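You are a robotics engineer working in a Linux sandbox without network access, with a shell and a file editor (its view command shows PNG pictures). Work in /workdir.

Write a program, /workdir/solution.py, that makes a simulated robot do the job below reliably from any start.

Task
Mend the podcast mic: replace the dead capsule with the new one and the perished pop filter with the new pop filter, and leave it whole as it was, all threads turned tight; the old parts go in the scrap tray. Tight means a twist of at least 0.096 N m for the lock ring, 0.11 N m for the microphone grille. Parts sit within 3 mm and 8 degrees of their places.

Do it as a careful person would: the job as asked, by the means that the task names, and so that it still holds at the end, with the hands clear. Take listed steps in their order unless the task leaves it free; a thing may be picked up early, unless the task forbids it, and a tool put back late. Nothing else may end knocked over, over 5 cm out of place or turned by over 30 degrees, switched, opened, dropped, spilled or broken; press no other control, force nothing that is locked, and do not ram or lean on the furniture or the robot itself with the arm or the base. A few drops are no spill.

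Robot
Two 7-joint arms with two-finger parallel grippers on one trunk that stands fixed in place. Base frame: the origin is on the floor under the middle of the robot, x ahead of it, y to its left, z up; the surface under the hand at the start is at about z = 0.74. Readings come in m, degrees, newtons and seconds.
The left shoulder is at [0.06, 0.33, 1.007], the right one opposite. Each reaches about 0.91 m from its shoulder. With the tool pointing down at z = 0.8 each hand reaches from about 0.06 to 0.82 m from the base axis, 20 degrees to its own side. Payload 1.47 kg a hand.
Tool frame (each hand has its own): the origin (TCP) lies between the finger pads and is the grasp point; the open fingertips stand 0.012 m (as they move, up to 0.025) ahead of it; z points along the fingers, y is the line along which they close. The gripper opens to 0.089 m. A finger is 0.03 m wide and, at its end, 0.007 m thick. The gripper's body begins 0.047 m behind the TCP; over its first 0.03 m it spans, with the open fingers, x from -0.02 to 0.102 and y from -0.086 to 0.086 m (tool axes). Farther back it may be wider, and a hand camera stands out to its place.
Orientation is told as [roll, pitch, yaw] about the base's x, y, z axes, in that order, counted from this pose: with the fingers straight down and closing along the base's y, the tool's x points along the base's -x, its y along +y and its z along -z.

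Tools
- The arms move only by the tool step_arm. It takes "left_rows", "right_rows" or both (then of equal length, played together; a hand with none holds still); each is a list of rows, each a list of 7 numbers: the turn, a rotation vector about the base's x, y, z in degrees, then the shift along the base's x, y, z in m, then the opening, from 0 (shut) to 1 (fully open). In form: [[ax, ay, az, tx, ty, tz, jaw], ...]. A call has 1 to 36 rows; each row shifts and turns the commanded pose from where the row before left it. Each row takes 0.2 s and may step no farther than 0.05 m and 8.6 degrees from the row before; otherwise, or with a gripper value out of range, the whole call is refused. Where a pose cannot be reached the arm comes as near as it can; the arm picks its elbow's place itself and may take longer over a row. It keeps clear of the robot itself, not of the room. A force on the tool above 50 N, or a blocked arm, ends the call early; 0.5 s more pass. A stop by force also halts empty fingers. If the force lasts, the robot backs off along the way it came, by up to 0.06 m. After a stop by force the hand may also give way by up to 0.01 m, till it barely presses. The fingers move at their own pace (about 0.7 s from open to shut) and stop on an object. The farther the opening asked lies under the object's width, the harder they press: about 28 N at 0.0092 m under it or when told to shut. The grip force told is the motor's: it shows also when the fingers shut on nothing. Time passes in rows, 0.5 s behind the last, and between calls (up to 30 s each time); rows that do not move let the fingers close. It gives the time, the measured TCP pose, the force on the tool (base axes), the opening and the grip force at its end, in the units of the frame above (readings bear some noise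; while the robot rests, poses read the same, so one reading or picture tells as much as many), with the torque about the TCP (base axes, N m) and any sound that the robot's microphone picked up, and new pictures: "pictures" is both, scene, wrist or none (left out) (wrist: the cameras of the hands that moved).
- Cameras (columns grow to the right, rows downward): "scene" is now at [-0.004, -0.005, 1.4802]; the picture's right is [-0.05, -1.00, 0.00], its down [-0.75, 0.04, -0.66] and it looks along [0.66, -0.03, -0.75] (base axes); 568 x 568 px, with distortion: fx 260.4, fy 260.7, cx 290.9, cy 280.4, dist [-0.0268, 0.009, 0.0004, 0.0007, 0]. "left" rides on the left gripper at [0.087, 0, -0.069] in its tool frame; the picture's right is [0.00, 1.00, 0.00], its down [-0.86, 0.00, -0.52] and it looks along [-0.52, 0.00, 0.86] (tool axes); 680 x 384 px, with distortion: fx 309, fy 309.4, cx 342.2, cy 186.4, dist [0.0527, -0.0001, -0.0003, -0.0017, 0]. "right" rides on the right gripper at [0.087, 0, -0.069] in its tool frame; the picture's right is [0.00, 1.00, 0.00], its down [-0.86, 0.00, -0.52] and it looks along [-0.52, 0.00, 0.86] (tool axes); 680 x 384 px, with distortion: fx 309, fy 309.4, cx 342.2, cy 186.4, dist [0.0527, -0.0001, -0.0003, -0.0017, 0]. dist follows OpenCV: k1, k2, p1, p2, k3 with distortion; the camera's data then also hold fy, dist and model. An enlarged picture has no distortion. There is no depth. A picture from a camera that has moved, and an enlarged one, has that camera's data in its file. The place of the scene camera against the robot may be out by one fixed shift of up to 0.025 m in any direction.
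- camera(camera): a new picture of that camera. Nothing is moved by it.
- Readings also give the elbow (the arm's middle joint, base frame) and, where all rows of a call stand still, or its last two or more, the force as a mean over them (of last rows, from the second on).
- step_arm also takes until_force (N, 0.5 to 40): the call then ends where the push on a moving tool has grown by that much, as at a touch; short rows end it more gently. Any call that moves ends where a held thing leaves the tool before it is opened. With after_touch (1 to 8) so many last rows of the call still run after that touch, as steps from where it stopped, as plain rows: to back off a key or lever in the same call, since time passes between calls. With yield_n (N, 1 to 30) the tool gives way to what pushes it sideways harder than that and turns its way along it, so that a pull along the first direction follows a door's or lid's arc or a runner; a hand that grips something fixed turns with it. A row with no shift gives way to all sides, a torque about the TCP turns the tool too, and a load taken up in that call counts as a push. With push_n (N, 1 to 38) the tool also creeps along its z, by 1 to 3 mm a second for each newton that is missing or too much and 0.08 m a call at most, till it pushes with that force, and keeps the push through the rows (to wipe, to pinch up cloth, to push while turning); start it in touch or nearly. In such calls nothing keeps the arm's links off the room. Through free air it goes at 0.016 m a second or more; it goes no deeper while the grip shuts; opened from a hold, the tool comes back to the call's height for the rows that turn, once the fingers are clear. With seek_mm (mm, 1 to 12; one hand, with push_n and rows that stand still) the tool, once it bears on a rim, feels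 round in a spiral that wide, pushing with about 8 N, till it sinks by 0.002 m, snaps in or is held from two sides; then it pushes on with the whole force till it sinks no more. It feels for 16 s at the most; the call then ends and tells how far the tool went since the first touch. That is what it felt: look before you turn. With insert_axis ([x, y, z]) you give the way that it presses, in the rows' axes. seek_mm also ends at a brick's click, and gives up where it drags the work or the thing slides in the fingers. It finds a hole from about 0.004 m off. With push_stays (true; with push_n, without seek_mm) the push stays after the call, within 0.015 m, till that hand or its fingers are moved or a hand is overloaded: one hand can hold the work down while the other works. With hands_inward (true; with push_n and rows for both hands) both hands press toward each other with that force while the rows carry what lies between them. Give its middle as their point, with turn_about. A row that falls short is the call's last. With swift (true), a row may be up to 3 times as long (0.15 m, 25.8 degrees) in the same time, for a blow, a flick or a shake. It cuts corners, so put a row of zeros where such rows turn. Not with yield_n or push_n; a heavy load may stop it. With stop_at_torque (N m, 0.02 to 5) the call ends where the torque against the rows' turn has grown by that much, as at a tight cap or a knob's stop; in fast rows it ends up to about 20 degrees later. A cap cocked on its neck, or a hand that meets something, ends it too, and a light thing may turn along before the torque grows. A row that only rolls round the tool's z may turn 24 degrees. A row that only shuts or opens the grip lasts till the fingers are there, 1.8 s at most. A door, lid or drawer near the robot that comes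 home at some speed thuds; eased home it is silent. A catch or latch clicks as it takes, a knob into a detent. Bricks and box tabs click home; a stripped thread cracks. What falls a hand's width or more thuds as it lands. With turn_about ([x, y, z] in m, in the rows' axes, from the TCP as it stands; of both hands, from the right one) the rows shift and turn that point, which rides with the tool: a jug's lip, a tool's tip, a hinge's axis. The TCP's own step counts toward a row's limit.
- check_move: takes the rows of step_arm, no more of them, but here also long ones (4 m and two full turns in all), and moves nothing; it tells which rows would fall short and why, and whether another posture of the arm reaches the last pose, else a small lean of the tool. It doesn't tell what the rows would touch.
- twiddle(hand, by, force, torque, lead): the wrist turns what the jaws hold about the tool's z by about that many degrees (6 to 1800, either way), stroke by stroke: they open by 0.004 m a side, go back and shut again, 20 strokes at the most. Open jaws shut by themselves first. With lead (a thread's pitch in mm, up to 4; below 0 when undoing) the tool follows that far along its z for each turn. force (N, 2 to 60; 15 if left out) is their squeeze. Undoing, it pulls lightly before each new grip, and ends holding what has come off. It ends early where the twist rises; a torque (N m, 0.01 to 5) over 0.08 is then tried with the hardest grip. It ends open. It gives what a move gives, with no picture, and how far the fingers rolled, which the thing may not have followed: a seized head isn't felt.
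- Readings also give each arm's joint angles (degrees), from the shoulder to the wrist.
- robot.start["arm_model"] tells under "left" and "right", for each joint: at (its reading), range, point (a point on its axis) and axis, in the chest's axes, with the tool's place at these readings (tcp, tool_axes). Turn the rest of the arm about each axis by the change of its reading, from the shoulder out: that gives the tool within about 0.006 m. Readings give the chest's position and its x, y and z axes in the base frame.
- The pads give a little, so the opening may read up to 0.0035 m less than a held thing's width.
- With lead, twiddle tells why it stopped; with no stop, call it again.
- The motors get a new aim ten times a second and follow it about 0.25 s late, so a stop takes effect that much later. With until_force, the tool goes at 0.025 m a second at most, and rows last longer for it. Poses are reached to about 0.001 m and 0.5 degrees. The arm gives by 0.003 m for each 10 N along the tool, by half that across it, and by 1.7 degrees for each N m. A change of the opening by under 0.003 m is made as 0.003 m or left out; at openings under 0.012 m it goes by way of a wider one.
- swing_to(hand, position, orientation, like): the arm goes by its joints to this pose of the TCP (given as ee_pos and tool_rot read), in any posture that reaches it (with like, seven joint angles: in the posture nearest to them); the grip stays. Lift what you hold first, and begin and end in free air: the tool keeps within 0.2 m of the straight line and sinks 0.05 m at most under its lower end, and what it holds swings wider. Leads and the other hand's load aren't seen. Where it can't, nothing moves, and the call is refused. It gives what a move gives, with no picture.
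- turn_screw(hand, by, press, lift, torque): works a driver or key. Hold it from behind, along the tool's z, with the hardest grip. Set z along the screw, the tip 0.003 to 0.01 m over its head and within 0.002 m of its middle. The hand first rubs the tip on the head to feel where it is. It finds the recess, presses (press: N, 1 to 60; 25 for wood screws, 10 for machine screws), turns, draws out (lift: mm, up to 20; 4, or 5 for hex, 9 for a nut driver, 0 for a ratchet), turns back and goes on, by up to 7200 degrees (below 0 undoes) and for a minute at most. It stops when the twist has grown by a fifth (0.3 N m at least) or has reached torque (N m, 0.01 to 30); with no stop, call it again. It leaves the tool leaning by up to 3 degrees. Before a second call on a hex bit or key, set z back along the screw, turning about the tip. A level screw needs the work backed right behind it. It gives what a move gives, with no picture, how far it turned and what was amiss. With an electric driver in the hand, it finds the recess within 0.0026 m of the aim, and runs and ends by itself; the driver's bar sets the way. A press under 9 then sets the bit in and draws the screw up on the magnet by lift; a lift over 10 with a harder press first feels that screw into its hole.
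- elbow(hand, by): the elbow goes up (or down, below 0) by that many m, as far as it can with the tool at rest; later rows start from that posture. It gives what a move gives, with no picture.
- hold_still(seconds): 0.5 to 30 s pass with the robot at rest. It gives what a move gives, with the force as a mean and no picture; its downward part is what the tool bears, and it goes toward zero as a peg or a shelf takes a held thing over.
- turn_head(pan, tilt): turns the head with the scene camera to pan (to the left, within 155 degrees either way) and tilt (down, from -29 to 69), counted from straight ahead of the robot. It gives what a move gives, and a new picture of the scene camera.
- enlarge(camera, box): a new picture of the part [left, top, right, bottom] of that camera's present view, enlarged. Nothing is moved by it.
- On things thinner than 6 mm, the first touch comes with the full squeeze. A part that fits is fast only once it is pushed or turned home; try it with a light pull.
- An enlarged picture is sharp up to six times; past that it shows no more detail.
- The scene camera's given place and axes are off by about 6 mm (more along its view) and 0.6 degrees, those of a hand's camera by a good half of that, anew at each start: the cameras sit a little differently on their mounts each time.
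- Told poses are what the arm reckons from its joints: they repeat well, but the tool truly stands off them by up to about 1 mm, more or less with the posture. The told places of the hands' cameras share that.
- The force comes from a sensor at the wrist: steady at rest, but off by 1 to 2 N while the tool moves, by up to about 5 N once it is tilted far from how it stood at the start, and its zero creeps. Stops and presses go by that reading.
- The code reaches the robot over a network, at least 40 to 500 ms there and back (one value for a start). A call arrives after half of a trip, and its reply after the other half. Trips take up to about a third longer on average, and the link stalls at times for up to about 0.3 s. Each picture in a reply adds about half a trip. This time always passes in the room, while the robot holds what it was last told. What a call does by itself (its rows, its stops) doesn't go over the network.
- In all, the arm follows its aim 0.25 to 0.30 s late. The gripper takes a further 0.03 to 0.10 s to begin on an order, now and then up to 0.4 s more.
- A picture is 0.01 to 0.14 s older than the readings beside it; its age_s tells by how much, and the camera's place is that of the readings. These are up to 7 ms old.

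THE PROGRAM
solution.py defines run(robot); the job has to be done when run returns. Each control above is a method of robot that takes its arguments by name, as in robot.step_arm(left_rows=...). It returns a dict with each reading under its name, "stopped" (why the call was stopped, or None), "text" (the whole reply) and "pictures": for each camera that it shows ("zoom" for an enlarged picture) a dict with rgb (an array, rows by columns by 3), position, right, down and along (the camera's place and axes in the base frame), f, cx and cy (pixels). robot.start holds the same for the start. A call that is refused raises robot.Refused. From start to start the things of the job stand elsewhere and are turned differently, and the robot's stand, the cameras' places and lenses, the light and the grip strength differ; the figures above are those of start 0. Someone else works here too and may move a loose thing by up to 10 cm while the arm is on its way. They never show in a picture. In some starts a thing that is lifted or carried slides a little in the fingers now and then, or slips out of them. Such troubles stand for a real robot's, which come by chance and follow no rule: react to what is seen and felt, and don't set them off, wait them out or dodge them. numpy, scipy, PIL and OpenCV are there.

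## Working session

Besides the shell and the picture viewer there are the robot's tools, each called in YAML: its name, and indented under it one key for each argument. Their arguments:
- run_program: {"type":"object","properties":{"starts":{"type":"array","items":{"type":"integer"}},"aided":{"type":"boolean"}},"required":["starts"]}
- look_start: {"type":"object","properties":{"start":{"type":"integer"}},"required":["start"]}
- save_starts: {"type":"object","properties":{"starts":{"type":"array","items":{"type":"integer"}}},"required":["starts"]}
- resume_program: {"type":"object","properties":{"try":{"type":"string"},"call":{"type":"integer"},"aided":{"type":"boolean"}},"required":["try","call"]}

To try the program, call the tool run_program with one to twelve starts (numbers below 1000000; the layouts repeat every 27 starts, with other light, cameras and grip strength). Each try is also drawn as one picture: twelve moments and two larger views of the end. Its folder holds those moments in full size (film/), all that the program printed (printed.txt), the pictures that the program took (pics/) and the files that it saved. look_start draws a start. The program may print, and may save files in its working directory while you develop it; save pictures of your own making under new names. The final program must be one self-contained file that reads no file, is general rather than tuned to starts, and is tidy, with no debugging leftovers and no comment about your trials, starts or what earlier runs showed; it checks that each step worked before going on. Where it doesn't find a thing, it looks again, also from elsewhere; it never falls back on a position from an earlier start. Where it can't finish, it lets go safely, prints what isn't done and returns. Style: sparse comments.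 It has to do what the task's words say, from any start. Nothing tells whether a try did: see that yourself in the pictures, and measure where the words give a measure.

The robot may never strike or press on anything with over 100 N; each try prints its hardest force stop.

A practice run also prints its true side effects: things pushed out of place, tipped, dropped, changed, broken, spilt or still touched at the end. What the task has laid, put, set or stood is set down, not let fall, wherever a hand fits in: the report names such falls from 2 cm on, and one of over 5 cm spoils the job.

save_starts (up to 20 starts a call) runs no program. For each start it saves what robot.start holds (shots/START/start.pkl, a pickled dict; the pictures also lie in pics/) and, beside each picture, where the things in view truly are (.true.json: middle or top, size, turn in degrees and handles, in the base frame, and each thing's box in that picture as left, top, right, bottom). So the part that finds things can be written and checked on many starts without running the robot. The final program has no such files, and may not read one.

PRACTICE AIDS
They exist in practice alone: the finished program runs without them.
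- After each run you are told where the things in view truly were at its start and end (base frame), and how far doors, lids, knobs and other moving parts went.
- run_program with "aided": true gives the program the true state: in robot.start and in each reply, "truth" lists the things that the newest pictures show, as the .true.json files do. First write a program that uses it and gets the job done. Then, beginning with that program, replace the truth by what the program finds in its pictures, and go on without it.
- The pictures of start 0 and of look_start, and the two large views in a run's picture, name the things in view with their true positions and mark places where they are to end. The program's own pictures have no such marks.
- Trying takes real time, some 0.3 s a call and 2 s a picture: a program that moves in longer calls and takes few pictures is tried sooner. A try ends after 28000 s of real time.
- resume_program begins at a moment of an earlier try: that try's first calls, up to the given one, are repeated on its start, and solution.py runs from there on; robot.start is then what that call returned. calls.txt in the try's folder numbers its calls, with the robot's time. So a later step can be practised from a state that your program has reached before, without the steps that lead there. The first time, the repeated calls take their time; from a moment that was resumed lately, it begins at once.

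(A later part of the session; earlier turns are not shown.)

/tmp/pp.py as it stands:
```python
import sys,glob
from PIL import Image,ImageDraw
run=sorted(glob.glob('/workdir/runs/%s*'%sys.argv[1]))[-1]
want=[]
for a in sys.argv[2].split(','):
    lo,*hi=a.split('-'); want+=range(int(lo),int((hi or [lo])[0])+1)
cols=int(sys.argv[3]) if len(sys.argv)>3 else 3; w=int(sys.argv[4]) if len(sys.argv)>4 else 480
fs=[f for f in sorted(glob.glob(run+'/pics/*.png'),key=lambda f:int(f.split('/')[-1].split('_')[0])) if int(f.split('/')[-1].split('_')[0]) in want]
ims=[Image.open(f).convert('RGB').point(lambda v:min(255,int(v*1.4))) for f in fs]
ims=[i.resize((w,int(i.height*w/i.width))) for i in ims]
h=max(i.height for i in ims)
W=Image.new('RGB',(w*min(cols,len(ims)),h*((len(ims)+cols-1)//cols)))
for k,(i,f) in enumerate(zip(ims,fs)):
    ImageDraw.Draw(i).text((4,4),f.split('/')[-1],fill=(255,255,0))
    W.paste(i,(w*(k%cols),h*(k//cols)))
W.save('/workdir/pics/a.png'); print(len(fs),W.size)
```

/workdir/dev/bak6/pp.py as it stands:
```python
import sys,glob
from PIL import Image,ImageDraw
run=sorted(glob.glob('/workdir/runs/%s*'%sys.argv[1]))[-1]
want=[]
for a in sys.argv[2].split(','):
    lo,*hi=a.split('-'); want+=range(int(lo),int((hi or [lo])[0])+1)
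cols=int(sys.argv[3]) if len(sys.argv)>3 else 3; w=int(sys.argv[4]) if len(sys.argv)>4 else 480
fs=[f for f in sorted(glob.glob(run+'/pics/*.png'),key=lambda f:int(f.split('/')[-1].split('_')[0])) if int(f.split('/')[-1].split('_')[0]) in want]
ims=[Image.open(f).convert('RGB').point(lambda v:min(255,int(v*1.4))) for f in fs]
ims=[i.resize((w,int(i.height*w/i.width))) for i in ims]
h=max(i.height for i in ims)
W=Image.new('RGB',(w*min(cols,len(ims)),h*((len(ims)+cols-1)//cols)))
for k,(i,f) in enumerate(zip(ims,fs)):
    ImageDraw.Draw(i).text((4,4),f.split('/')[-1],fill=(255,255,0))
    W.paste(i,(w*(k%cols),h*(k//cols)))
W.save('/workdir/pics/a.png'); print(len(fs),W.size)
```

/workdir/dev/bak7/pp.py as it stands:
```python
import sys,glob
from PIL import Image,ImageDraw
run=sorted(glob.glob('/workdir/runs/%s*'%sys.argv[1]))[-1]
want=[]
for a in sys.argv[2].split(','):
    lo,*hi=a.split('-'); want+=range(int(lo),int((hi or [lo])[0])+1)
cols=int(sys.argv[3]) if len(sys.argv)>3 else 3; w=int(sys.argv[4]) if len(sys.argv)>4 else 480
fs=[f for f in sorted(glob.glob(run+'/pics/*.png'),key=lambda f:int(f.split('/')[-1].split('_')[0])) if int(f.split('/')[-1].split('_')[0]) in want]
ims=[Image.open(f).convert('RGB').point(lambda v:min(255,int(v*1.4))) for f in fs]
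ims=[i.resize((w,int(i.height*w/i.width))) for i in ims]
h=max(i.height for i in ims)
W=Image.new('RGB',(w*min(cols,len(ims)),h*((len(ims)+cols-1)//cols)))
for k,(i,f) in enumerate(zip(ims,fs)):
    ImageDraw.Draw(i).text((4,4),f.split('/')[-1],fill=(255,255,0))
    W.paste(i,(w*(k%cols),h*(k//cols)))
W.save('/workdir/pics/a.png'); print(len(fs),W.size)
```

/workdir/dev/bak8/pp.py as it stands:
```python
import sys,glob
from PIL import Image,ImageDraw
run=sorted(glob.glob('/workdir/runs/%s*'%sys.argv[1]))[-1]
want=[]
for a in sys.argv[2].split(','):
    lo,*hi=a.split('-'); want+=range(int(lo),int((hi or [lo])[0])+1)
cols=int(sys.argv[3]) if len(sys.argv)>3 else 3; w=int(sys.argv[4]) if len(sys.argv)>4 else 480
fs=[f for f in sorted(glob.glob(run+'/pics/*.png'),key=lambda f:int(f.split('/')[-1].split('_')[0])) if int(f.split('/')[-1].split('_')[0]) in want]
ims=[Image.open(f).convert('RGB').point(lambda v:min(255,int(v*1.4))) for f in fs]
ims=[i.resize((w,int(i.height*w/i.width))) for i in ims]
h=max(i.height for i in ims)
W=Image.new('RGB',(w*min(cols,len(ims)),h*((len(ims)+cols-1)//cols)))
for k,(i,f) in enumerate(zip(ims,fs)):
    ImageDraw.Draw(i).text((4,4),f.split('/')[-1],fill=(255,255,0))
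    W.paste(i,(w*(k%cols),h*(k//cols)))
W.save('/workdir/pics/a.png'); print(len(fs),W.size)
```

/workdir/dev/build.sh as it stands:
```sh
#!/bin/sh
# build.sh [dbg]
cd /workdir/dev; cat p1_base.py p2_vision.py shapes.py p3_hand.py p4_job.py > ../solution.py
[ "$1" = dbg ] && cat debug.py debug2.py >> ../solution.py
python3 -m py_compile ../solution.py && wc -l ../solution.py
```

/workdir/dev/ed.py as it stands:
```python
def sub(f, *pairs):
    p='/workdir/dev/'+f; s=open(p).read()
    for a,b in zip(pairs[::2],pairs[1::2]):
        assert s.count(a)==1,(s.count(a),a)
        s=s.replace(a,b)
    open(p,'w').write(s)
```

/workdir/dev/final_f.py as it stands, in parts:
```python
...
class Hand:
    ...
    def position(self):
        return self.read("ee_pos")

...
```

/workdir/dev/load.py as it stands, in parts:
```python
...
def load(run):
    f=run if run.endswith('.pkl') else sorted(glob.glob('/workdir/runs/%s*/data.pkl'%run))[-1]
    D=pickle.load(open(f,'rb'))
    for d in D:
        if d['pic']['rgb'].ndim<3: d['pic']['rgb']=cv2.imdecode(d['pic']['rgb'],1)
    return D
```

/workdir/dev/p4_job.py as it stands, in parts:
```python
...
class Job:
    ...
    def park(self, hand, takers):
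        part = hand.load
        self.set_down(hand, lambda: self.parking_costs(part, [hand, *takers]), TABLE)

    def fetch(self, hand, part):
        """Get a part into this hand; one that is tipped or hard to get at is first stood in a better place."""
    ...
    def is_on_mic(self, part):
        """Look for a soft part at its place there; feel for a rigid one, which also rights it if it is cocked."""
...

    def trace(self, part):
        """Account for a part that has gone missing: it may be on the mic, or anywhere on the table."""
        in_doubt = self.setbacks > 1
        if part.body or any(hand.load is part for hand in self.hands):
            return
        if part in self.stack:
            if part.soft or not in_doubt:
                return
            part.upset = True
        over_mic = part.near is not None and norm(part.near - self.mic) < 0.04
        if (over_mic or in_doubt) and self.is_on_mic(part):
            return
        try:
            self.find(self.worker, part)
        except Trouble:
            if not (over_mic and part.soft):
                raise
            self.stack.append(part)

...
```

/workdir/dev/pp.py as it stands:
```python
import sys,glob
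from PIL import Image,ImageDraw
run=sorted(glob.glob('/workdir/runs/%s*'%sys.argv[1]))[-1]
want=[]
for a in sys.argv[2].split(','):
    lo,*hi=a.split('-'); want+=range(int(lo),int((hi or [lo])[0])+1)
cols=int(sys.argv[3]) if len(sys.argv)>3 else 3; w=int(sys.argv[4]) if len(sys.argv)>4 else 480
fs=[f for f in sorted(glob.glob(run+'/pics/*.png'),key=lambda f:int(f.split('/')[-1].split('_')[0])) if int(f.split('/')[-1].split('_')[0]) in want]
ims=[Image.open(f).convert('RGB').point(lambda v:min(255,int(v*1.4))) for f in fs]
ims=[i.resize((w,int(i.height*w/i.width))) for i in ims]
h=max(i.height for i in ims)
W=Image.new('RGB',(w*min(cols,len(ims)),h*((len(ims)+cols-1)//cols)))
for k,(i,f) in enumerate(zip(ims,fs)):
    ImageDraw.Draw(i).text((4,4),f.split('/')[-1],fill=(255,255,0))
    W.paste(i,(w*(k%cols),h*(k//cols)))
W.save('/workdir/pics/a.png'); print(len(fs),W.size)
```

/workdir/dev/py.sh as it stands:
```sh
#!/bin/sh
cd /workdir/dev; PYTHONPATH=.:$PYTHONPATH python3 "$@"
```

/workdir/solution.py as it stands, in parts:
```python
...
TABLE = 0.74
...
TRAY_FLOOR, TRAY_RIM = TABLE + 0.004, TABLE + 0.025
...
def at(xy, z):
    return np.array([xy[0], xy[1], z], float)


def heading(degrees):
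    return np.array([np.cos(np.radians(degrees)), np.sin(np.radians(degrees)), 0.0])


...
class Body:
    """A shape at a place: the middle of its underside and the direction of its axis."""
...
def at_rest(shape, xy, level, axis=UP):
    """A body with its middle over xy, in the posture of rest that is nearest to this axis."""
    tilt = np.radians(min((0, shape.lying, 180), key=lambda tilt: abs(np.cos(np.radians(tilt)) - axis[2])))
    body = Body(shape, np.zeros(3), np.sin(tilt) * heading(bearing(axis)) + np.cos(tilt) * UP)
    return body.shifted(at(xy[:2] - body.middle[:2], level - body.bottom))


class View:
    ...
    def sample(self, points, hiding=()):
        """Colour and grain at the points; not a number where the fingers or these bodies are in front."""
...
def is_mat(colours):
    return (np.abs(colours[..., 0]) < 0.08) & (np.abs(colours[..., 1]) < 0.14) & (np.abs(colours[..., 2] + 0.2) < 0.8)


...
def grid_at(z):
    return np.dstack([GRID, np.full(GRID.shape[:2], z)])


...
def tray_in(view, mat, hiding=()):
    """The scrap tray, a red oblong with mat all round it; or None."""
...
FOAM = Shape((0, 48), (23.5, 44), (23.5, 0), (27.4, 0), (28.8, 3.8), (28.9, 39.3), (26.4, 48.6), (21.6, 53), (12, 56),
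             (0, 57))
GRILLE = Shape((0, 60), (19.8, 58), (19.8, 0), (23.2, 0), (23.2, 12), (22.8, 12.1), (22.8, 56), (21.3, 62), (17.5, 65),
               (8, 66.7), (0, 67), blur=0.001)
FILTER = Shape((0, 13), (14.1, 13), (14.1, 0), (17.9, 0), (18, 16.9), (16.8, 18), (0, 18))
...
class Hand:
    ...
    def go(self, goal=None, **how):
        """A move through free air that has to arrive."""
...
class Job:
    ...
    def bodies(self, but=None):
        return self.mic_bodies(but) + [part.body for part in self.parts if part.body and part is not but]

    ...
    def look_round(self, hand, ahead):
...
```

View /workdir/runs/088_start1300/film.png

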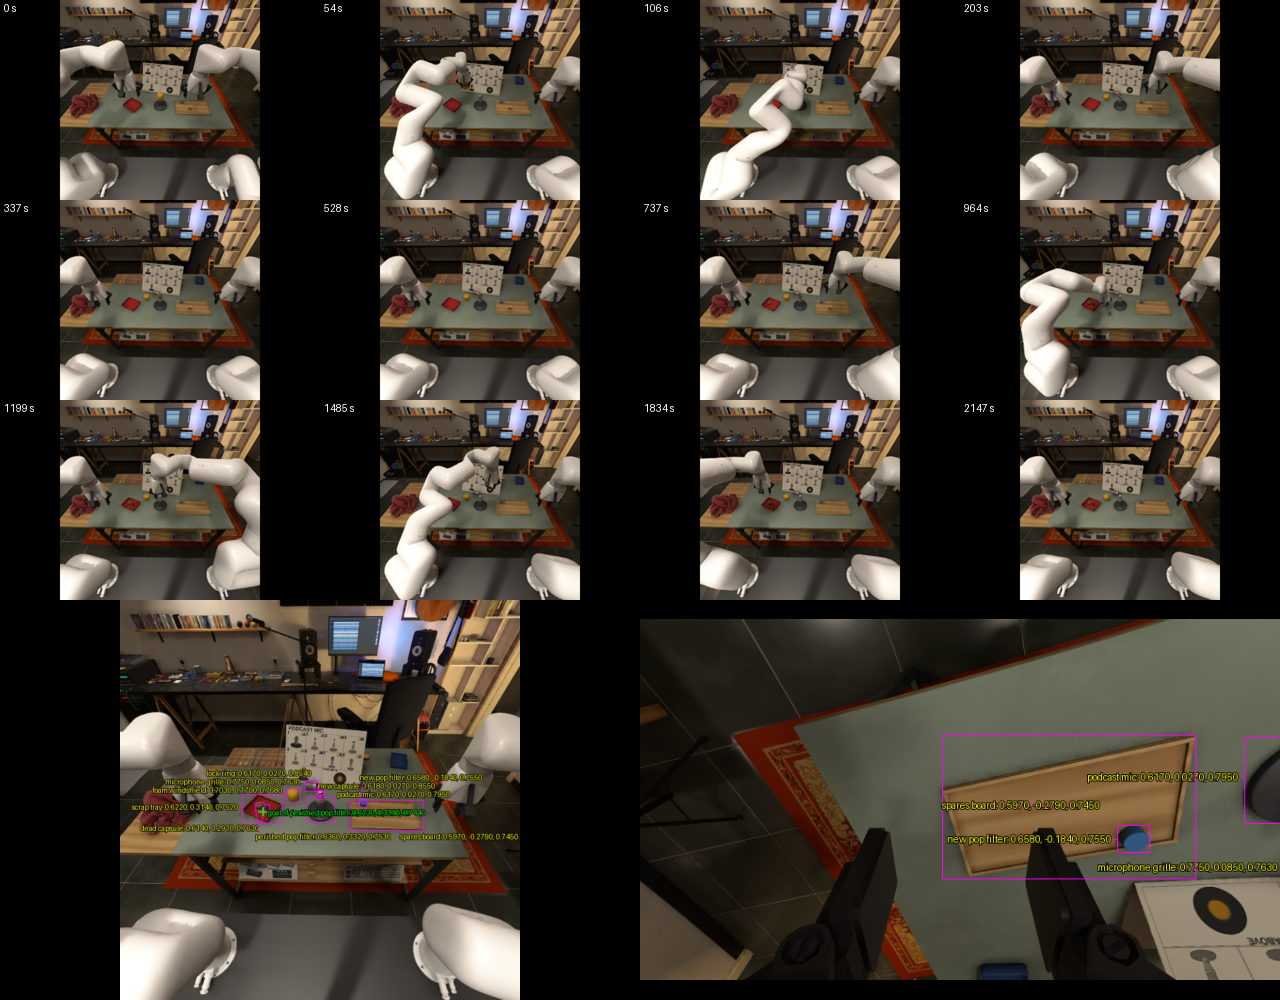

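```bash
cd /workdir/dev; python3 - <<'E'
import json,glob,os
run='088_start1300'
fs=sorted(glob.glob(f'/workdir/runs/{run}/pics/*.json'),key=lambda f:int(os.path.basename(f).split('_')[0]))
for f in fs:
    d=json.load(open(f)); print(os.path.basename(f)[:-5],[round(v,2) for v in d['position']],end='; ')
E
```

```text
000_left [0.33, 0.19, 1.16]; 000_scene [0.0, 0.0, 1.49]; 000_right [0.34, -0.18, 1.14]; 001_left [0.33, 0.2, 1.16]; 002_right [0.34, -0.18, 1.14]; 004_left [0.31, 0.14, 1.1]; 006_left [0.31, 0.38, 1.1]; 009_right [0.31, -0.14, 1.1]; 011_right [0.31, -0.38, 1.1]; 012_right [0.31, -0.38, 1.1]; 013_zoom [0.31, -0.38, 1.1]; 014_right [0.31, -0.38, 1.1]; 019_zoom [0.54, -0.01, 1.03]; 021_zoom [0.6, 0.1, 1.03]; 023_zoom [0.7, 0.04, 1.03]; 030_zoom [0.53, 0.05, 1.02]; 032_zoom [0.6, -0.06, 1.03]; 034_zoom [0.7, 0.01, 1.02]; 038_zoom [0.53, 0.05, 1.01]; 044_zoom [0.53, 0.05, 1.01]; 047_left [0.6, 0.14, 1.01]; 048_zoom [0.6, 0.14, 1.01]; 055_zoom [0.6, 0.14, 0.89]; 059_zoom [0.53, 0.05, 1.0]; 086_zoom [0.59, 0.11, 1.02]; 093_left [0.45, 0.16, 1.07]; 094_zoom [0.45, 0.16, 1.07]; 095_zoom [0.45, 0.16, 1.07]; 099_zoom [0.53, 0.05, 0.99]; 109_zoom [0.53, 0.05, 0.99]; 115_zoom [0.53, 0.05, 0.99]; 116_zoom [0.53, 0.05, 0.99]; 118_left [0.53, 0.05, 1.07]; 119_zoom [0.53, 0.05, 1.07]; 120_zoom [0.53, 0.05, 1.07]; 121_zoom [0.53, 0.05, 1.07]; 123_zoom [0.53, 0.05, 1.07]; 127_right [0.45, -0.22, 1.07]; 128_zoom [0.45, -0.22, 1.07]; 129_zoom [0.45, -0.22, 1.07]; 131_zoom [0.45, -0.22, 1.07]; 132_zoom [0.45, -0.22, 1.07]; 135_right [0.42, -0.01, 1.07]; 136_zoom [0.42, -0.01, 1.07]; 137_zoom [0.42, -0.01, 1.07]; 139_zoom [0.42, -0.01, 1.07]; 140_zoom [0.42, -0.01, 1.07]; 145_left [0.45, 0.26, 1.07]; 147_left [0.52, -0.03, 1.07]; 148_zoom [0.52, -0.03, 1.07]; 149_zoom [0.52, -0.03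, 1.07]; 150_zoom [0.52, -0.03, 1.07]; 152_zoom [0.52, -0.03, 1.07]; 154_zoom [0.53, 0.05, 0.99]; 163_zoom [0.53, 0.05, 0.99]; 168_zoom [0.53, 0.05, 1.0]; 169_zoom [0.53, 0.05, 1.0]; 172_left [0.53, 0.05, 1.07]; 173_zoom [0.53, 0.05, 1.07]; 174_zoom [0.53, 0.05, 1.07]; 175_zoom [0.53, 0.05, 1.07]; 177_zoom [0.53, 0.05, 1.07]; 181_right [0.45, -0.22, 1.07]; 182_zoom [0.45, -0.22, 1.07]; 183_zoom [0.45, -0.22, 1.07]; 184_zoom [0.45, -0.22, 1.07]; 186_zoom [0.45, -0.22, 1.07]; 188_right [0.42, -0.01, 1.07]; 189_zoom [0.42, -0.01, 1.07]; 190_zoom [0.42, -0.01, 1.07]; 192_zoom [0.42, -0.01, 1.07]; 195_left [0.45, 0.26, 1.07]; 198_left [0.52, -0.03, 1.07]; 199_zoom [0.52, -0.03, 1.07]; 200_zoom [0.52, -0.03, 1.07]; 201_zoom [0.52, -0.03, 1.07]; 202_zoom [0.52, -0.03, 1.07]; 205_zoom [0.53, 0.05, 1.0]; 222_zoom [0.53, 0.05, 0.99]; 227_zoom [0.53, 0.05, 1.0]; 228_zoom [0.53, 0.05, 1.0]; 230_left [0.53, 0.05, 1.07]; 231_zoom [0.53, 0.05, 1.07]; 232_zoom [0.53, 0.05, 1.07]; 233_zoom [0.53, 0.05, 1.07]; 234_zoom [0.53, 0.05, 1.07]; 238_right [0.45, -0.22, 1.07]; 239_zoom [0.45, -0.22, 1.07]; 240_zoom [0.45, -0.22, 1.07]; 241_zoom [0.45, -0.22, 1.07]; 242_zoom [0.45, -0.22, 1.07]; 245_right [0.42, -0.01, 1.07]; 246_zoom [0.42, -0.01, 1.07]; 247_zoom [0.42, -0.01, 1.07]; 248_zoom [0.42, -0.01, 1.07]; 249_zoom [0.42, -0.01, 1.07]; 253_left [0.45, 0.26, 1.07]; 255_left [0.52, -0.03, 1.07]; 256_zoom [0.52, -0.03, 1.07]; 257_zoom [0.52, -0.03, 1.07]; 258_zoom [0.52, -0.03, 1.07]; 259_zoom [0.52, -0.03, 1.07]; 261_zoom [0.53, 0.05, 0.99]; 277_zoom [0.53, 0.05, 0.99]; 279_left [0.6, 0.26, 0.99]; 280_zoom [0.6, 0.26, 0.99]; 286_zoom [0.6, 0.26, 0.9]; 289_zoom [0.53, 0.05, 1.0]; 295_zoom [0.53, 0.05, 0.99]; 301_zoom [0.53, 0.05, 0.99]; 302_zoom [0.53, 0.05, 0.99]; 304_zoom [0.53, 0.05, 0.99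]; 312_right [0.45, -0.22, 1.07]; 313_zoom [0.45, -0.22, 1.07]; 314_zoom [0.45, -0.22, 1.07]; 315_zoom [0.45, -0.22, 1.07]; 317_right [0.42, -0.01, 1.07]; 318_zoom [0.42, -0.01, 1.07]; 319_zoom [0.42, -0.01, 1.07]; 320_zoom [0.42, -0.01, 1.07]; 321_zoom [0.42, -0.01, 1.07]; 325_left [0.45, 0.26, 1.07]; 326_zoom [0.45, 0.26, 1.07]; 327_zoom [0.45, 0.26, 1.07]; 328_zoom [0.45, 0.26, 1.07]; 330_left [0.52, -0.03, 1.07]; 331_zoom [0.52, -0.03, 1.07]; 332_zoom [0.52, -0.03, 1.07]; 333_zoom [0.52, -0.03, 1.07]; 334_zoom [0.52, -0.03, 1.07]; 340_zoom [0.53, 0.05, 0.99]; 348_right [0.45, -0.22, 1.07]; 349_zoom [0.45, -0.22, 1.07]; 350_zoom [0.45, -0.22, 1.07]; 351_zoom [0.45, -0.22, 1.07]; 354_right [0.42, -0.01, 1.07]; 355_zoom [0.42, -0.01, 1.07]; 356_zoom [0.42, -0.01, 1.07]; 357_zoom [0.42, -0.01, 1.07]; 358_zoom [0.42, -0.01, 1.07]; 361_left [0.45, 0.26, 1.07]; 362_zoom [0.45, 0.26, 1.07]; 363_zoom [0.45, 0.26, 1.07]; 366_zoom [0.53, 0.05, 1.0]; 388_zoom [0.59, 0.11, 0.99]; 391_left [0.43, 0.12, 0.98]; 392_zoom [0.43, 0.12, 0.98]; 397_zoom [0.43, 0.12, 0.89]; 400_zoom [0.53, 0.05, 1.0]; 405_zoom [0.53, 0.05, 0.99]; 407_left [0.51, 0.15, 0.98]; 408_zoom [0.51, 0.15, 0.98]; 414_zoom [0.51, 0.15, 0.89]; 417_zoom [0.53, 0.05, 1.0]; 422_zoom [0.53, 0.05, 0.98]; 424_left [0.55, 0.23, 0.98]; 425_zoom [0.55, 0.23, 0.98]; 430_zoom [0.55, 0.23, 0.91]; 435_zoom [0.48, -0.23, 0.91]; 437_zoom [0.49, -0.23, 0.86]; 440_zoom [0.49, -0.23, 0.89]; 443_right [0.42, -0.07, 0.98]; 444_zoom [0.42, -0.07, 0.98]; 450_zoom [0.42, -0.07, 0.9]; 455_zoom [0.43, -0.04, 0.9]; 457_zoom [0.43, -0.04, 0.85]; 460_zoom [0.43, -0.04, 0.88]; 463_zoom [0.53, 0.05, 0.99]; 464_zoom [0.53, 0.05, 0.99]; 469_zoom [0.53, 0.05, 0.99]; 473_zoom [0.51, 0.15, 0.89]; 475_zoom [0.51, 0.15, 0.84]; 479_zoom [0.51, 0.15, 0.87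]; 482_zoom [0.53, 0.05, 0.99]; 483_zoom [0.53, 0.05, 1.0]; 490_zoom [0.53, 0.05, 0.99]; 494_zoom [0.43, 0.12, 0.89]; 496_zoom [0.43, 0.12, 0.84]; 499_zoom [0.43, 0.12, 0.87]; 502_zoom [0.53, 0.05, 0.99]; 503_zoom [0.53, 0.05, 0.99]; 535_zoom [0.69, 0.07, 0.99]; 547_zoom [0.78, 0.02, 0.94]; 548_right [0.78, 0.02, 0.94]; 549_zoom [0.78, 0.02, 0.94]; 550_zoom [0.78, 0.02, 0.94]; 555_right [0.58, -0.06, 1.07]; 556_zoom [0.58, -0.06, 1.07]; 557_zoom [0.58, -0.06, 1.07]; 559_zoom [0.58, -0.06, 1.07]; 560_zoom [0.58, -0.06, 1.07]; 562_right [0.45, -0.22, 1.07]; 563_zoom [0.45, -0.22, 1.07]; 564_zoom [0.45, -0.22, 1.07]; 565_zoom [0.45, -0.22, 1.07]; 567_right [0.42, -0.01, 1.07]; 568_zoom [0.42, -0.01, 1.07]; 569_zoom [0.42, -0.01, 1.07]; 570_zoom [0.42, -0.01, 1.07]; 572_zoom [0.42, -0.01, 1.07]; 575_left [0.45, 0.26, 1.07]; 576_zoom [0.45, 0.26, 1.07]; 577_zoom [0.45, 0.26, 1.07]; 578_zoom [0.45, 0.26, 1.07]; 580_left [0.52, -0.03, 1.07]; 581_zoom [0.52, -0.03, 1.07]; 582_zoom [0.52, -0.03, 1.07]; 583_zoom [0.52, -0.03, 1.07]; 584_zoom [0.52, -0.03, 1.07]; 589_zoom [0.53, 0.05, 0.99]; 596_left [0.59, 0.08, 1.07]; 597_zoom [0.59, 0.08, 1.07]; 598_zoom [0.59, 0.08, 1.07]; 599_zoom [0.59, 0.08, 1.07]; 600_zoom [0.59, 0.08, 1.07]; 603_right [0.45, -0.22, 1.07]; 604_zoom [0.45, -0.22, 1.07]; 605_zoom [0.45, -0.22, 1.07]; 606_zoom [0.45, -0.22, 1.07]; 608_right [0.42, -0.01, 1.07]; 609_zoom [0.42, -0.01, 1.07]; 610_zoom [0.42, -0.01, 1.07]; 611_zoom [0.42, -0.01, 1.07]; 612_zoom [0.42, -0.01, 1.07]; 615_left [0.45, 0.26, 1.07]; 616_zoom [0.45, 0.26, 1.07]; 617_zoom [0.45, 0.26, 1.07]; 618_zoom [0.45, 0.26, 1.07]; 621_left [0.52, -0.03, 1.07]; 622_zoom [0.52, -0.03, 1.07]; 623_zoom [0.52, -0.03, 1.07]; 624_zoom [0.52, -0.03, 1.07]; 625_zoom [0.52, -0.03, 1.07]; 630_zoom [0.53, 0.05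, 1.0]; 636_left [0.59, 0.08, 1.07]; 637_zoom [0.59, 0.08, 1.07]; 638_zoom [0.59, 0.08, 1.07]; 639_zoom [0.59, 0.08, 1.07]; 640_zoom [0.59, 0.08, 1.07]; 643_right [0.45, -0.22, 1.07]; 644_zoom [0.45, -0.22, 1.07]; 645_zoom [0.45, -0.22, 1.07]; 646_zoom [0.45, -0.22, 1.07]; 649_right [0.42, -0.01, 1.07]; 650_zoom [0.42, -0.01, 1.07]; 651_zoom [0.42, -0.01, 1.07]; 652_zoom [0.42, -0.01, 1.07]; 653_zoom [0.42, -0.01, 1.07]; 656_left [0.45, 0.26, 1.07]; 657_zoom [0.45, 0.26, 1.07]; 658_zoom [0.45, 0.26, 1.07]; 659_zoom [0.45, 0.26, 1.07]; 661_left [0.52, -0.03, 1.07]; 662_zoom [0.52, -0.03, 1.07]; 663_zoom [0.52, -0.03, 1.07]; 664_zoom [0.52, -0.03, 1.07]; 665_zoom [0.52, -0.03, 1.07]; 671_zoom [0.53, 0.05, 1.0]; 677_left [0.59, 0.08, 1.07]; 678_zoom [0.59, 0.08, 1.07]; 679_zoom [0.59, 0.08, 1.07]; 680_zoom [0.59, 0.08, 1.07]; 683_right [0.45, -0.22, 1.07]; 684_zoom [0.45, -0.22, 1.07]; 685_zoom [0.45, -0.22, 1.07]; 686_zoom [0.45, -0.22, 1.07]; 688_right [0.42, -0.01, 1.07]; 689_zoom [0.42, -0.01, 1.07]; 690_zoom [0.42, -0.01, 1.07]; 691_zoom [0.42, -0.01, 1.07]; 695_left [0.45, 0.26, 1.07]; 696_zoom [0.45, 0.26, 1.07]; 697_zoom [0.45, 0.26, 1.07]; 699_left [0.52, -0.03, 1.07]; 700_zoom [0.52, -0.03, 1.07]; 701_zoom [0.52, -0.03, 1.07]; 702_zoom [0.52, -0.03, 1.07]; 703_zoom [0.52, -0.03, 1.07]; 708_zoom [0.53, 0.05, 0.99]; 714_left [0.59, 0.08, 1.07]; 715_zoom [0.59, 0.08, 1.07]; 716_zoom [0.59, 0.08, 1.07]; 717_zoom [0.59, 0.08, 1.07]; 721_right [0.45, -0.22, 1.07]; 722_zoom [0.45, -0.22, 1.07]; 723_zoom [0.45, -0.22, 1.07]; 724_zoom [0.45, -0.22, 1.07]; 726_right [0.42, -0.01, 1.07]; 727_zoom [0.42, -0.01, 1.07]; 728_zoom [0.42, -0.01, 1.07]; 729_zoom [0.42, -0.01, 1.07]; 730_zoom [0.42, -0.01, 1.07]; 733_left [0.45, 0.26, 1.07]; 734_zoom [0.45, 0.26, 1.07]; 735_zoom [0.45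, 0.26, 1.07]; 736_zoom [0.45, 0.26, 1.07]; 738_left [0.52, -0.03, 1.07]; 739_zoom [0.52, -0.03, 1.07]; 740_zoom [0.52, -0.03, 1.07]; 741_zoom [0.52, -0.03, 1.07]; 742_zoom [0.52, -0.03, 1.07]; 748_zoom [0.53, 0.05, 0.99]; 754_left [0.59, 0.08, 1.07]; 755_zoom [0.59, 0.08, 1.07]; 756_zoom [0.59, 0.08, 1.07]; 757_zoom [0.59, 0.08, 1.07]; 758_zoom [0.59, 0.08, 1.07]; 761_right [0.45, -0.22, 1.07]; 762_zoom [0.45, -0.22, 1.07]; 763_zoom [0.45, -0.22, 1.07]; 764_zoom [0.45, -0.22, 1.07]; 766_right [0.42, -0.01, 1.07]; 767_zoom [0.42, -0.01, 1.07]; 768_zoom [0.42, -0.01, 1.07]; 769_zoom [0.42, -0.01, 1.07]; 770_zoom [0.42, -0.01, 1.07]; 773_left [0.45, 0.26, 1.07]; 775_zoom [0.45, 0.26, 1.07]; 776_zoom [0.45, 0.26, 1.07]; 778_left [0.52, -0.03, 1.07]; 779_zoom [0.52, -0.03, 1.07]; 780_zoom [0.52, -0.03, 1.07]; 781_zoom [0.52, -0.03, 1.07]; 782_zoom [0.52, -0.03, 1.07]; 787_zoom [0.53, 0.05, 0.99]; 793_left [0.59, 0.08, 1.07]; 794_zoom [0.59, 0.08, 1.07]; 795_zoom [0.59, 0.08, 1.07]; 796_zoom [0.59, 0.08, 1.07]; 799_right [0.45, -0.22, 1.07]; 800_zoom [0.45, -0.22, 1.07]; 801_zoom [0.45, -0.22, 1.07]; 802_zoom [0.45, -0.22, 1.07]; 804_right [0.42, -0.01, 1.07]; 805_zoom [0.42, -0.01, 1.07]; 806_zoom [0.42, -0.01, 1.07]; 808_zoom [0.42, -0.01, 1.07]; 809_zoom [0.42, -0.01, 1.07]; 812_left [0.45, 0.26, 1.07]; 813_zoom [0.45, 0.26, 1.07]; 814_zoom [0.45, 0.26, 1.07]; 821_zoom [0.79, 0.02, 0.94]; 822_right [0.79, 0.02, 0.94]; 823_zoom [0.79, 0.02, 0.94]; 824_zoom [0.79, 0.02, 0.94]; 829_right [0.58, -0.06, 1.07]; 830_zoom [0.58, -0.06, 1.07]; 831_zoom [0.58, -0.06, 1.07]; 832_zoom [0.58, -0.06, 1.07]; 834_zoom [0.58, -0.06, 1.07]; 836_right [0.45, -0.22, 1.07]; 837_zoom [0.45, -0.22, 1.07]; 838_zoom [0.45, -0.22, 1.07]; 839_zoom [0.45, -0.22, 1.07]; 841_right [0.42, -0.01, 1.07];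 842_zoom [0.42, -0.01, 1.07]; 843_zoom [0.42, -0.01, 1.07]; 844_zoom [0.42, -0.01, 1.07]; 845_zoom [0.42, -0.01, 1.07]; 849_left [0.45, 0.26, 1.07]; 850_zoom [0.45, 0.26, 1.07]; 851_zoom [0.45, 0.26, 1.07]; 
```

```bash
cd /workdir/dev; ./py.sh pp.py 088_start1300 86-118,163-169,222-228,261-304 5 380; sed -n 255,300p ../runs/088_start1300/calls.txt | tr '\n' ';'
```

```text
25 (1900, 1075)
255 602.3 s step_arm;256 603.3 s step_arm;257 604.5 s step_arm;258 605.5 s step_arm;259 605.6 s enlarge;260 605.8 s enlarge;261 607.2 s step_arm;262 607.3 s enlarge;263 609.7 s step_arm;264 610.9 s step_arm;265 611.9 s step_arm;266 612.9 s step_arm;267 616.6 s step_arm;268 619.2 s step_arm;269 619.2 s camera;270 619.5 s enlarge;271 628.4 s enlarge;272 631.3 s enlarge;273 636.8 s step_arm;274 636.9 s camera;275 637.2 s enlarge;276 639.6 s enlarge;277 642.5 s enlarge;278 651.6 s enlarge;279 657.8 s step_arm;280 659.8 s step_arm;281 659.9 s camera;282 660.1 s enlarge;283 666.5 s enlarge;284 669.7 s enlarge;285 675.9 s step_arm;286 675.9 s camera;287 676.3 s enlarge;288 679.1 s enlarge;289 681.8 s enlarge;290 691.0 s enlarge;291 699.1 s step_arm;292 701.1 s step_arm;293 702.4 s step_arm;294 704.0 s step_arm;295 704.1 s enlarge;296 706.5 s step_arm;297 707.7 s step_arm;298 708.9 s step_arm;299 709.9 s step_arm;300 713.5 s step_arm;
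```

View /workdir/pics/a.png

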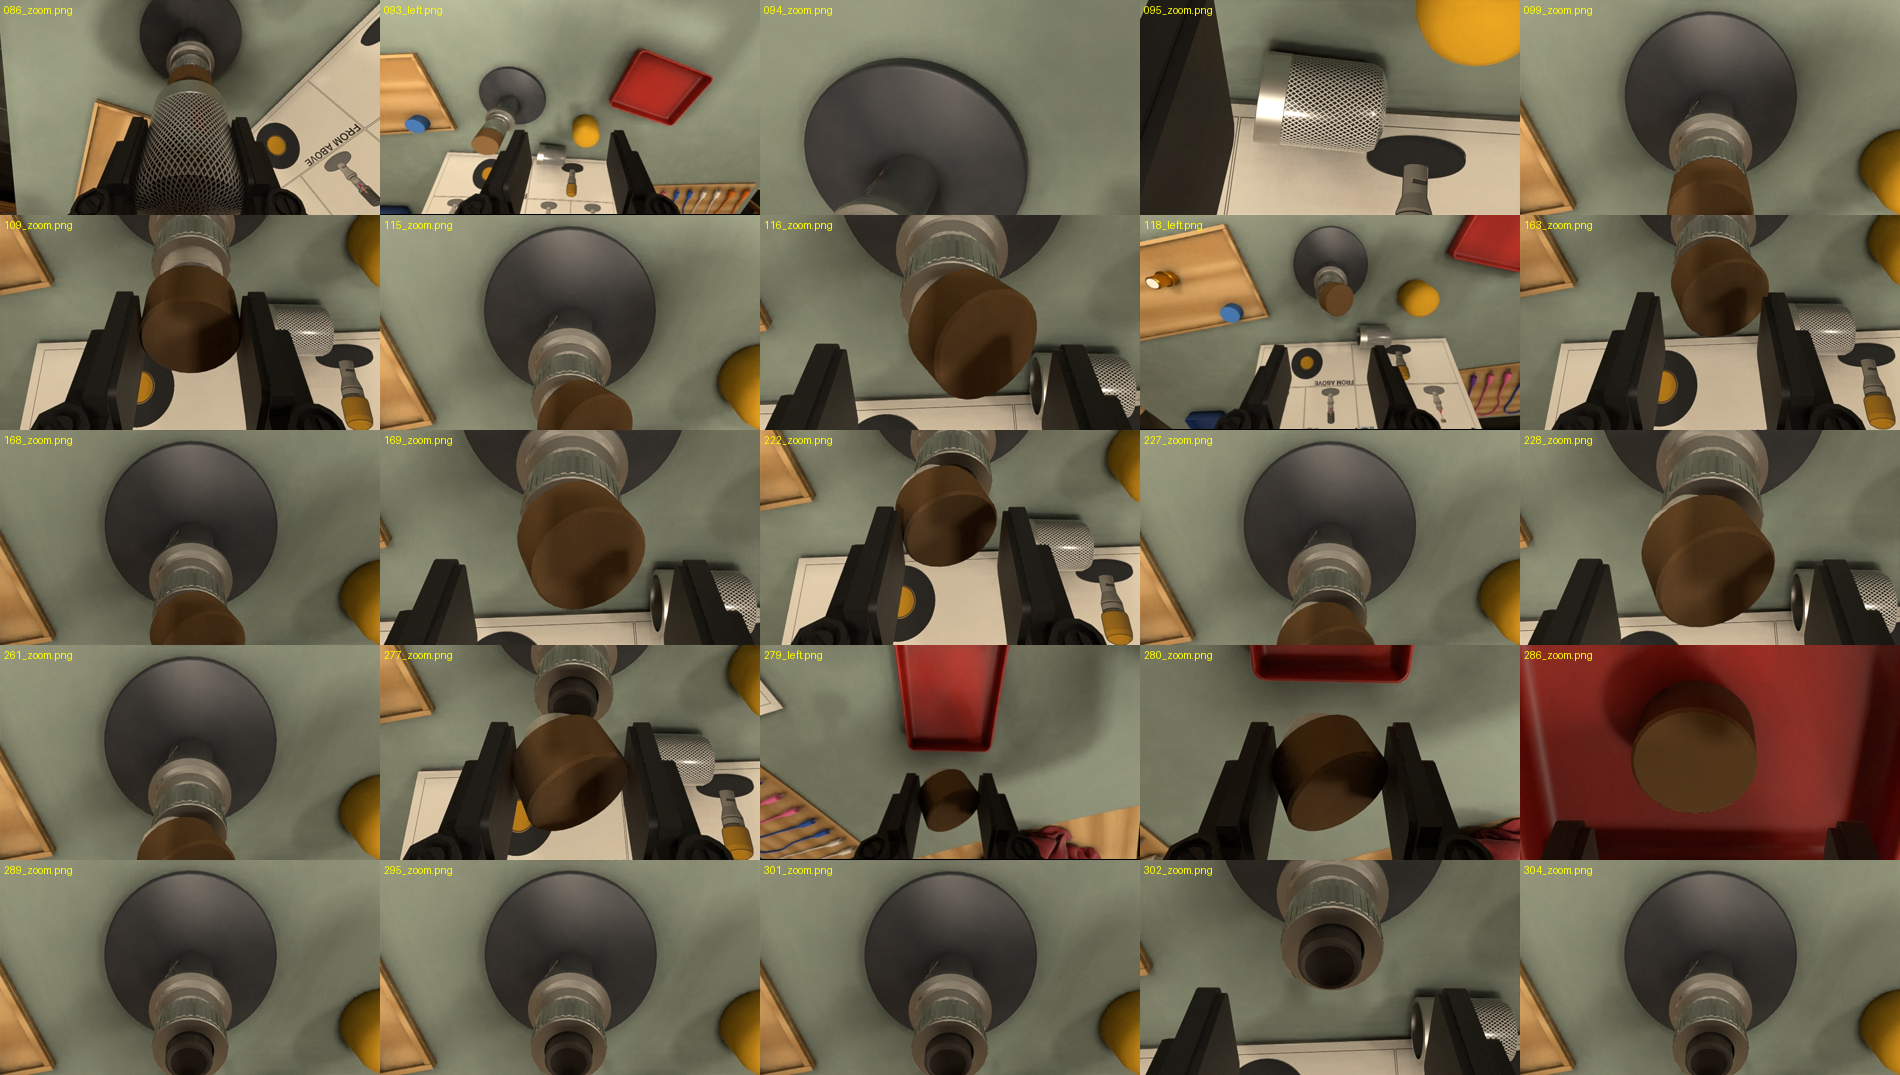

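```bash
cd /workdir/dev; mkdir -p bak9; cp p*.py shapes.py bak9/; cat > /tmp/e.py <<'E'
from ed import sub
sub('p4_job.py', '''        if (over_mic or in_doubt) and self.is_on_mic(part):
            return
''', '''        if (over_mic or in_doubt) and self.is_on_mic(part):
            return
        if part is self.cap and part.near is None:
            self.uncover_cap()
''', '''    def trace(self, part):
''', '''    def uncover_cap(self):
        """The cap can come off inside the old filter; a light grip lifts that away from it."""
        hand = self.worker
        self.fetch(hand, self.old_filter)
        self.cap.near = hand.position[:2]
        self.park(hand, self.hands)

    def trace(self, part):
''')
E
./py.sh /tmp/e.py && ./build.sh; python3 - <<'E'
import glob,os
run='/workdir/runs/088_start1300'
ns=sorted(int(os.path.basename(f).split('_')[0]) for f in glob.glob(run+'/pics/*.png'))
ns=[n for n in ns if n>0]
calls=[l.split() for l in open(run+'/calls.txt') if l.split()[-1] in('enlarge','camera')]
print(len(ns),len(calls))
for n,c in zip(ns,calls):
    if 275<n<306: print(n,c)
E
sed -n 1,200p debug2.py | head -70
```

```text
1617 ../solution.py
359 359
277 ['236', '575.5', 's', 'enlarge']
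279 ['238', '578.8', 's', 'camera']
280 ['239', '579.0', 's', 'enlarge']
286 ['244', '586.7', 's', 'enlarge']
289 ['247', '592.1', 's', 'enlarge']
295 ['253', '599.0', 's', 'enlarge']
301 ['259', '605.6', 's', 'enlarge']
302 ['260', '605.8', 's', 'enlarge']
304 ['262', '607.3', 's', 'enlarge']

_TN = {'grille': 'microphone grille'}
def _truth(part):
    t = SPY.now.get(_TN.get(part.name, part.name))
    return t
def _wrap(cls, name, after):
    f = getattr(cls, name)
    def g(self, *a, **k):
        try: r = f(self, *a, **k)
        except Trouble as e:
            SPY.note('!!', name, 'raised', e); raise
        try: after(self, r, *a, **k)
        except Exception as e: SPY.note('debug error', name, repr(e))
        return r
    setattr(cls, name, g)
_Q = []
def _loc(self, r, body, *a, **k): _Q.append('q%.2f d%s t%.1f' % (r[1], np.round((r[0].foot - body.foot) * 1000, 1).tolist(), r[0].tilt))
_wrap(View, 'locate', _loc)
_wrap(View, 'recognise', lambda s, r, body, reach, others=(): _Q.append('REC %s q%.2f e%.1f' % (r[0].posture, r[1], s.evidence(r[0], others))))
def _ll(self, r, hand, view, part, body):
    c = view.colours_of(body, self.in_view(hand, part)) - hand.mat
    _Q.append('col%s n%d %s' % (np.round(np.median(c, 0).astype(float), 2).tolist() if len(c) else None, len(c), r))
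_wrap(Job, 'looks_like', _ll)
def _q():
    s = ' | '.join(_Q); _Q.clear(); return s
def _err(part, body):
    t = _truth(part)
    if t is None or body is None: return 'truth? ' + ('unseen' if t is None else str((t['centre'], t['tilt'])))
    return 'err%s tilt%s' % (np.round((body.middle - t['centre']) * 1000, 1).tolist(), t['tilt'])
_wrap(Job, 'sight', lambda s, r, hand, part, *a, **k: SPY.note('SIGHT', part.name, r, part.body.posture, round(bearing(part.body.axis)), part.body.middle, _err(part, part.body), _q()))
_wrap(Job, 'inspect', lambda s, r, hand: SPY.note('INSPECT', hand.load.name, r, 'held', np.round(hand.held.foot * 1000, 1), _err(hand.load, hand.carried), _q()))
_wrap(Job, 'seen_on_mic', lambda s, r, part, *a, **k: SPY.note('ONMIC', part.name, r, _err(part, s.on_mic(part)), _q()))
def _mic(s):
    t = SPY.now.get('podcast mic'); return 'true %s yaw %s' % (t['centre'], t['yaw']) if t else ''
_wrap(Job, 'go_over_mic', lambda s, r: SPY.note('MIC', s.mic, _mic(s), _q()))
_wrap(Job, 'calibrate', lambda s, r, hand: SPY.note('CALIB', hand.side, hand.correction * 1000, s.mic, _mic(s), _q()))
_wrap(Job, 'survey', lambda s, r: SPY.note('SURVEY mic', s.mic, 'tray', s.tray, *[h.mat.astype(float) for h in s.hands]))
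_wrap(Job, 'screw', lambda s, r, part: SPY.note('SCREW', part.name, r))
def _park(s, r, hand, *a):
    SPY.data.append(dict(tag='map', pic=dict(rgb=np.dstack([s.free * np.uint8(200)] * 3)), call=SPY.n))
_wrap(Job, 'park', _park)
_cal = calibrate
def calibrate(*a, **k):
    r = _cal(*a, **k); _Q.append('apart %s' % (np.round((r[1][0].foot - r[1][1].foot)[:2] * 1000, 1))); return r
_att = Job.attempt
def _attempt(self, step, *a):
    SPY.note('==== STEP', step.__name__, *[p.name for p in a], 't', SPY.t, 'call', SPY.n); return _att(self, step, *a)
Job.attempt = _attempt
_STATES = {}
def _b2(b): return None if b is None else (b.foot.tolist(), b.axis.tolist())
def _state(j):
    return dict(mic=None if j.mic is None else np.array(j.mic).tolist(), tray=j.tray and (float(j.tray.doubt), j.tray.middle.tolist(), j.tray.long_side.tolist()), worker=j.worker and j.worker.side,
        free=np.packbits(j.free).tobytes(), stack=[p.name for p in j.stack], parts={p.name: (_b2(p.body), None if p.near is None else list(p.near)) for p in j.parts},
        hands=[dict(correction=h.correction.tolist(), mat=None if h.mat is None else h.mat.tolist(), resting=h.resting, load=h.load and h.load.name, held=_b2(h.held) if h.load else None, opening=float(h.opening)) for h in j.hands])
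_att2 = Job.attempt
def _attempt2(self, step, *a):
    _STATES[SPY.n - 1] = (step.__name__, [p.name for p in a], _state(self)); _pickle.dump(_STATES, open('states.pkl', 'wb'))
    return _att2(self, step, *a)
Job.attempt = _attempt2
```

```bash
cd /workdir/dev; ./build.sh dbg; cat >> ../solution.py <<'E'
_steps = Job.steps
def _xsteps(j):
    h = j.worker = j.left; j.mic = np.array([0.617, 0.027]); h.resting = False
    j.stack = [j.old_capsule, j.damper, j.lock, j.cap]
    j.foam.body = Body(FOAM, at((0.703, 0.170), TABLE))
    j.old_filter.body = Body(FILTER, at((0.636, 0.332), TRAY_FLOOR))
    j.grille.body = at_rest(GRILLE, np.array([0.775, 0.085]), TABLE, heading(85)); j.grille.upset = True
    h.go(at(j.mic, 0.97))
    seen = j.look_round(h, 0.45); j.right.mat = h.mat
    hiding = j.bodies()
    j.tray = min(filter(None, [tray_in(v, m, hiding) for v, m in seen]), key=lambda t: t.doubt)
    j.free = np.any([is_mat(v.sample(grid_at(TABLE), hiding) - m) for v, m in seen], 0)
    return [('cap', j.strip, j.cap), ('scrap', j.scrap, j.old_filter), ('grille', lambda p: j.fetch(h, p), j.grille)]
Job.steps = _xsteps
E
python3 -m py_compile ../solution.py
```

```text
1735 ../solution.py
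```

resume_program:
  try: "088_start1300"
  call: 246
  aided: true

```text
start 1300: the program ran to its end; ended at 682 s after 121 calls; force stops 0; side effects: none; picture: runs/089_start1300/film.png
truly, at the start (base frame, m): podcast mic middle [0.617, 0.027, 0.795], turned -50.0 degrees; new capsule middle [0.57, -0.252, 0.765], turned -18.0 degrees; new pop filter middle [0.658, -0.184, 0.755], turned 150.0 degrees; foam windshield middle [0.617, 0.027, 0.875], turned -50.0 degrees; microphone grille middle [0.617, 0.027, 0.86], turned -50.0 degrees; scrap top [0.613, 0.298, 0.744], turned -123.0 degrees; spares board middle [0.597, -0.279, 0.745], turned -91.0 degrees; scrap tray middle [0.613, 0.298, 0.752], turned -123.0 degrees
truly, at the end (base frame, m): podcast mic middle [0.617, 0.027, 0.795], turned -50.0 degrees; new capsule middle [0.57, -0.252, 0.765], turned -18.0 degrees; damping ring middle [0.617, 0.026, 0.857], turned -46.0 degrees; new pop filter middle [0.658, -0.184, 0.755], turned 150.0 degrees; foam windshield middle [0.703, 0.17, 0.768], turned -18.0 degrees; lock ring middle [0.617, 0.027, 0.855], turned -49.0 degrees; microphone grille middle [0.775, 0.085, 0.763], turned -14.0 degrees; dead capsule middle [0.617, 0.027, 0.855], turned -46.0 degrees; perished pop filter middle [0.636, 0.332, 0.753], turned 54.0 degrees; scrap top [0.622, 0.314, 0.744], turned -116.0 degrees; spares board middle [0.597, -0.279, 0.745], turned -91.0 degrees; scrap tray middle [0.622, 0.314, 0.752], turned -116.0 degrees
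Trouble: the mic is not in view
Trouble: the mic is not in view
Trouble: the mic is not in view
Trouble: the mic is not in view
Trouble: the mic is not in view
Trouble: the mic is not in view
Trouble: the mic is not in view
Trouble: the mic is not in view
Not done: cap; scrap; grille
t 682 calls 122 cpu 18
```

```bash
cd /workdir/dev; ls ../runs/089_start1300; head -20 ../runs/089_start1300/log.txt 2>/dev/null | cut -c1-400; ./py.sh pp.py 089_start1300 900-1 3 400 2>/dev/null; ls ../runs/089_start1300/pics | grep png | awk -F_ '$1>286' | head -20
```

```text
calls.txt
data.pkl
film
film.png
log.txt
pics
printed.txt
solution.py
states.pkl
0 592.1 start R -> p[0.3995,-0.3797,1.0299] r[-0.1,-0.1,-14.6] F[0.2,0.1,-0.2] M[-0.01,0.03,0.0] gap0.0888 g0.0 j[25,-30,-27,132,-14,76,-160] @__init__
1 592.1 camera L pic0 @__init__<__init__
2 592.1 camera R pic1 @__init__<__init__
3 593.5 step_arm L n3 turn[-0.1,0.0,-0.0] shift[-0.7,0.3,44.8] jaw0.0428 -> p[0.6173,0.0273,0.9699] r[0.1,-0.1,-13.4] F[-0.2,0.2,-0.4] M[0.0,-0.04,-0.01] gap0.0428 g0.0 j[31,34,-3,70,2,76,-166] @move<go<_xsteps
4 594.6 step_arm L n2 turn[-0.0,0.1,0.0] shift[0.0,0.0,30.0] jaw0.0890 -> p[0.6174,0.0273,0.9992] r[-0.3,-0.1,-13.4] F[-0.6,0.5,-0.1] M[-0.04,-0.09,-0.01] gap0.0884 g0.1 j[30,34,-3,65,2,81,-166] @move<go<look_round<_xsteps
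5 596.8 step_arm L n8 turn[0.1,0.0,13.5] shift[-167.2,112.8,30.3] jaw0.0890 -> p[0.4505,0.1404,1.0295] r[-0.3,0.1,0.0] F[-0.2,0.2,-0.2] M[0.0,-0.02,0.0] gap0.0884 g0.2 j[29,-9,-3,116,0,73,-154] @move<go<look_round<_xsteps
6 596.8 camera L pic2 @look<look_round<_xsteps
7 599.4 step_arm L n9 turn[0.1,-0.0,0.0] shift[-0.1,239.9,0.1] jaw0.0890 -> p[0.4502,0.3799,1.0306] r[0.0,0.1,0.0] F[-0.5,0.4,-0.1] M[-0.03,-0.08,-0.01] gap0.0884 g0.1 j[37,-21,-38,123,-13,75,-175] @move<go<look_round<_xsteps
8 599.4 camera L pic3 @look<look_round<_xsteps
# ==== STEP strip resonator cap t 599.4 call 9
9 603.5 step_arm L n14 turn[0.0,-0.0,-13.5] shift[166.9,-353.0,-105.1] jaw0.0430 -> p[0.617,0.027,0.9242] r[0.0,-0.2,-13.4] F[-0.2,0.6,-0.3] M[-0.05,-0.02,-0.01] gap0.0432 g0.2 j[45,37,-24,76,15,70,-173] @move<go<fly<travel<go_over_mic<g
10 603.5 enlarge L box=[159,17,523,222] pic4 @zoom<go_over_mic<g<pull_off<take_off<strip
11 603.5 camera L pic5 @look<go_over_mic<g<pull_off<take_off<strip
12 605.4 step_arm L n3 turn[0.0,0.0,-0.0] shift[0.3,-0.2,0.1] jaw0.0430 -> p[0.6177,0.0268,0.9247] r[0.0,-0.2,-13.4] F[-0.5,0.4,-0.1] M[-0.03,-0.07,0.0] gap0.0432 g0.0 j[45,37,-24,75,15,71,-173] @move<go<fly<travel<go_over_mic<g
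13 605.4 enlarge L box=[159,16,522,221] pic6 @zoom<go_over_mic<g<pull_off<take_off<strip
14 605.4 camera L pic7 @look<go_over_mic<g<pull_off<take_off<strip
15 607.2 step_arm L n3 turn[0.0,0.0,-0.1] shift[-0.6,-0.4,0.1] jaw0.0430 -> p[0.6167,0.0259,0.9257] r[0.0,-0.2,-13.4] F[-0.5,0.5,-0.4] M[-0.04,-0.08,-0.01] gap0.0432 g0.1 j[45,37,-24,76,15,71,-173] @move<go<fly<travel<go_over_mic<g
16 607.2 enlarge L box=[161,17,522,221] pic8 @zoom<go_over_mic<g<pull_off<take_off<strip
17 607.2 camera L pic9 @look<go_over_mic<g<pull_off<take_off<strip
18 609.1 step_arm L n3 turn[0.0,0.0,0.0] shift[0.1,0.4,-0.1] jaw0.0430 -> p[0.6169,0.0272,0.9247] r[0.0,-0.3,-13.4] F[-0.2,0.6,-0.1] M[-0.05,-0.03,-0.01] gap0.0432 g0.0 j[45,36,-24,76,15,70,-173] @move<go<fly<travel<go_over_mic<g
290_left.png
291_right.png
295_left.png
297_left.png
299_zoom.png
300_left.png
302_zoom.png
303_left.png
305_zoom.png
306_left.png
308_zoom.png
309_left.png
313_zoom.png
314_left.png
316_zoom.png
317_left.png
319_zoom.png
320_left.png
323_zoom.png
324_left.png
```

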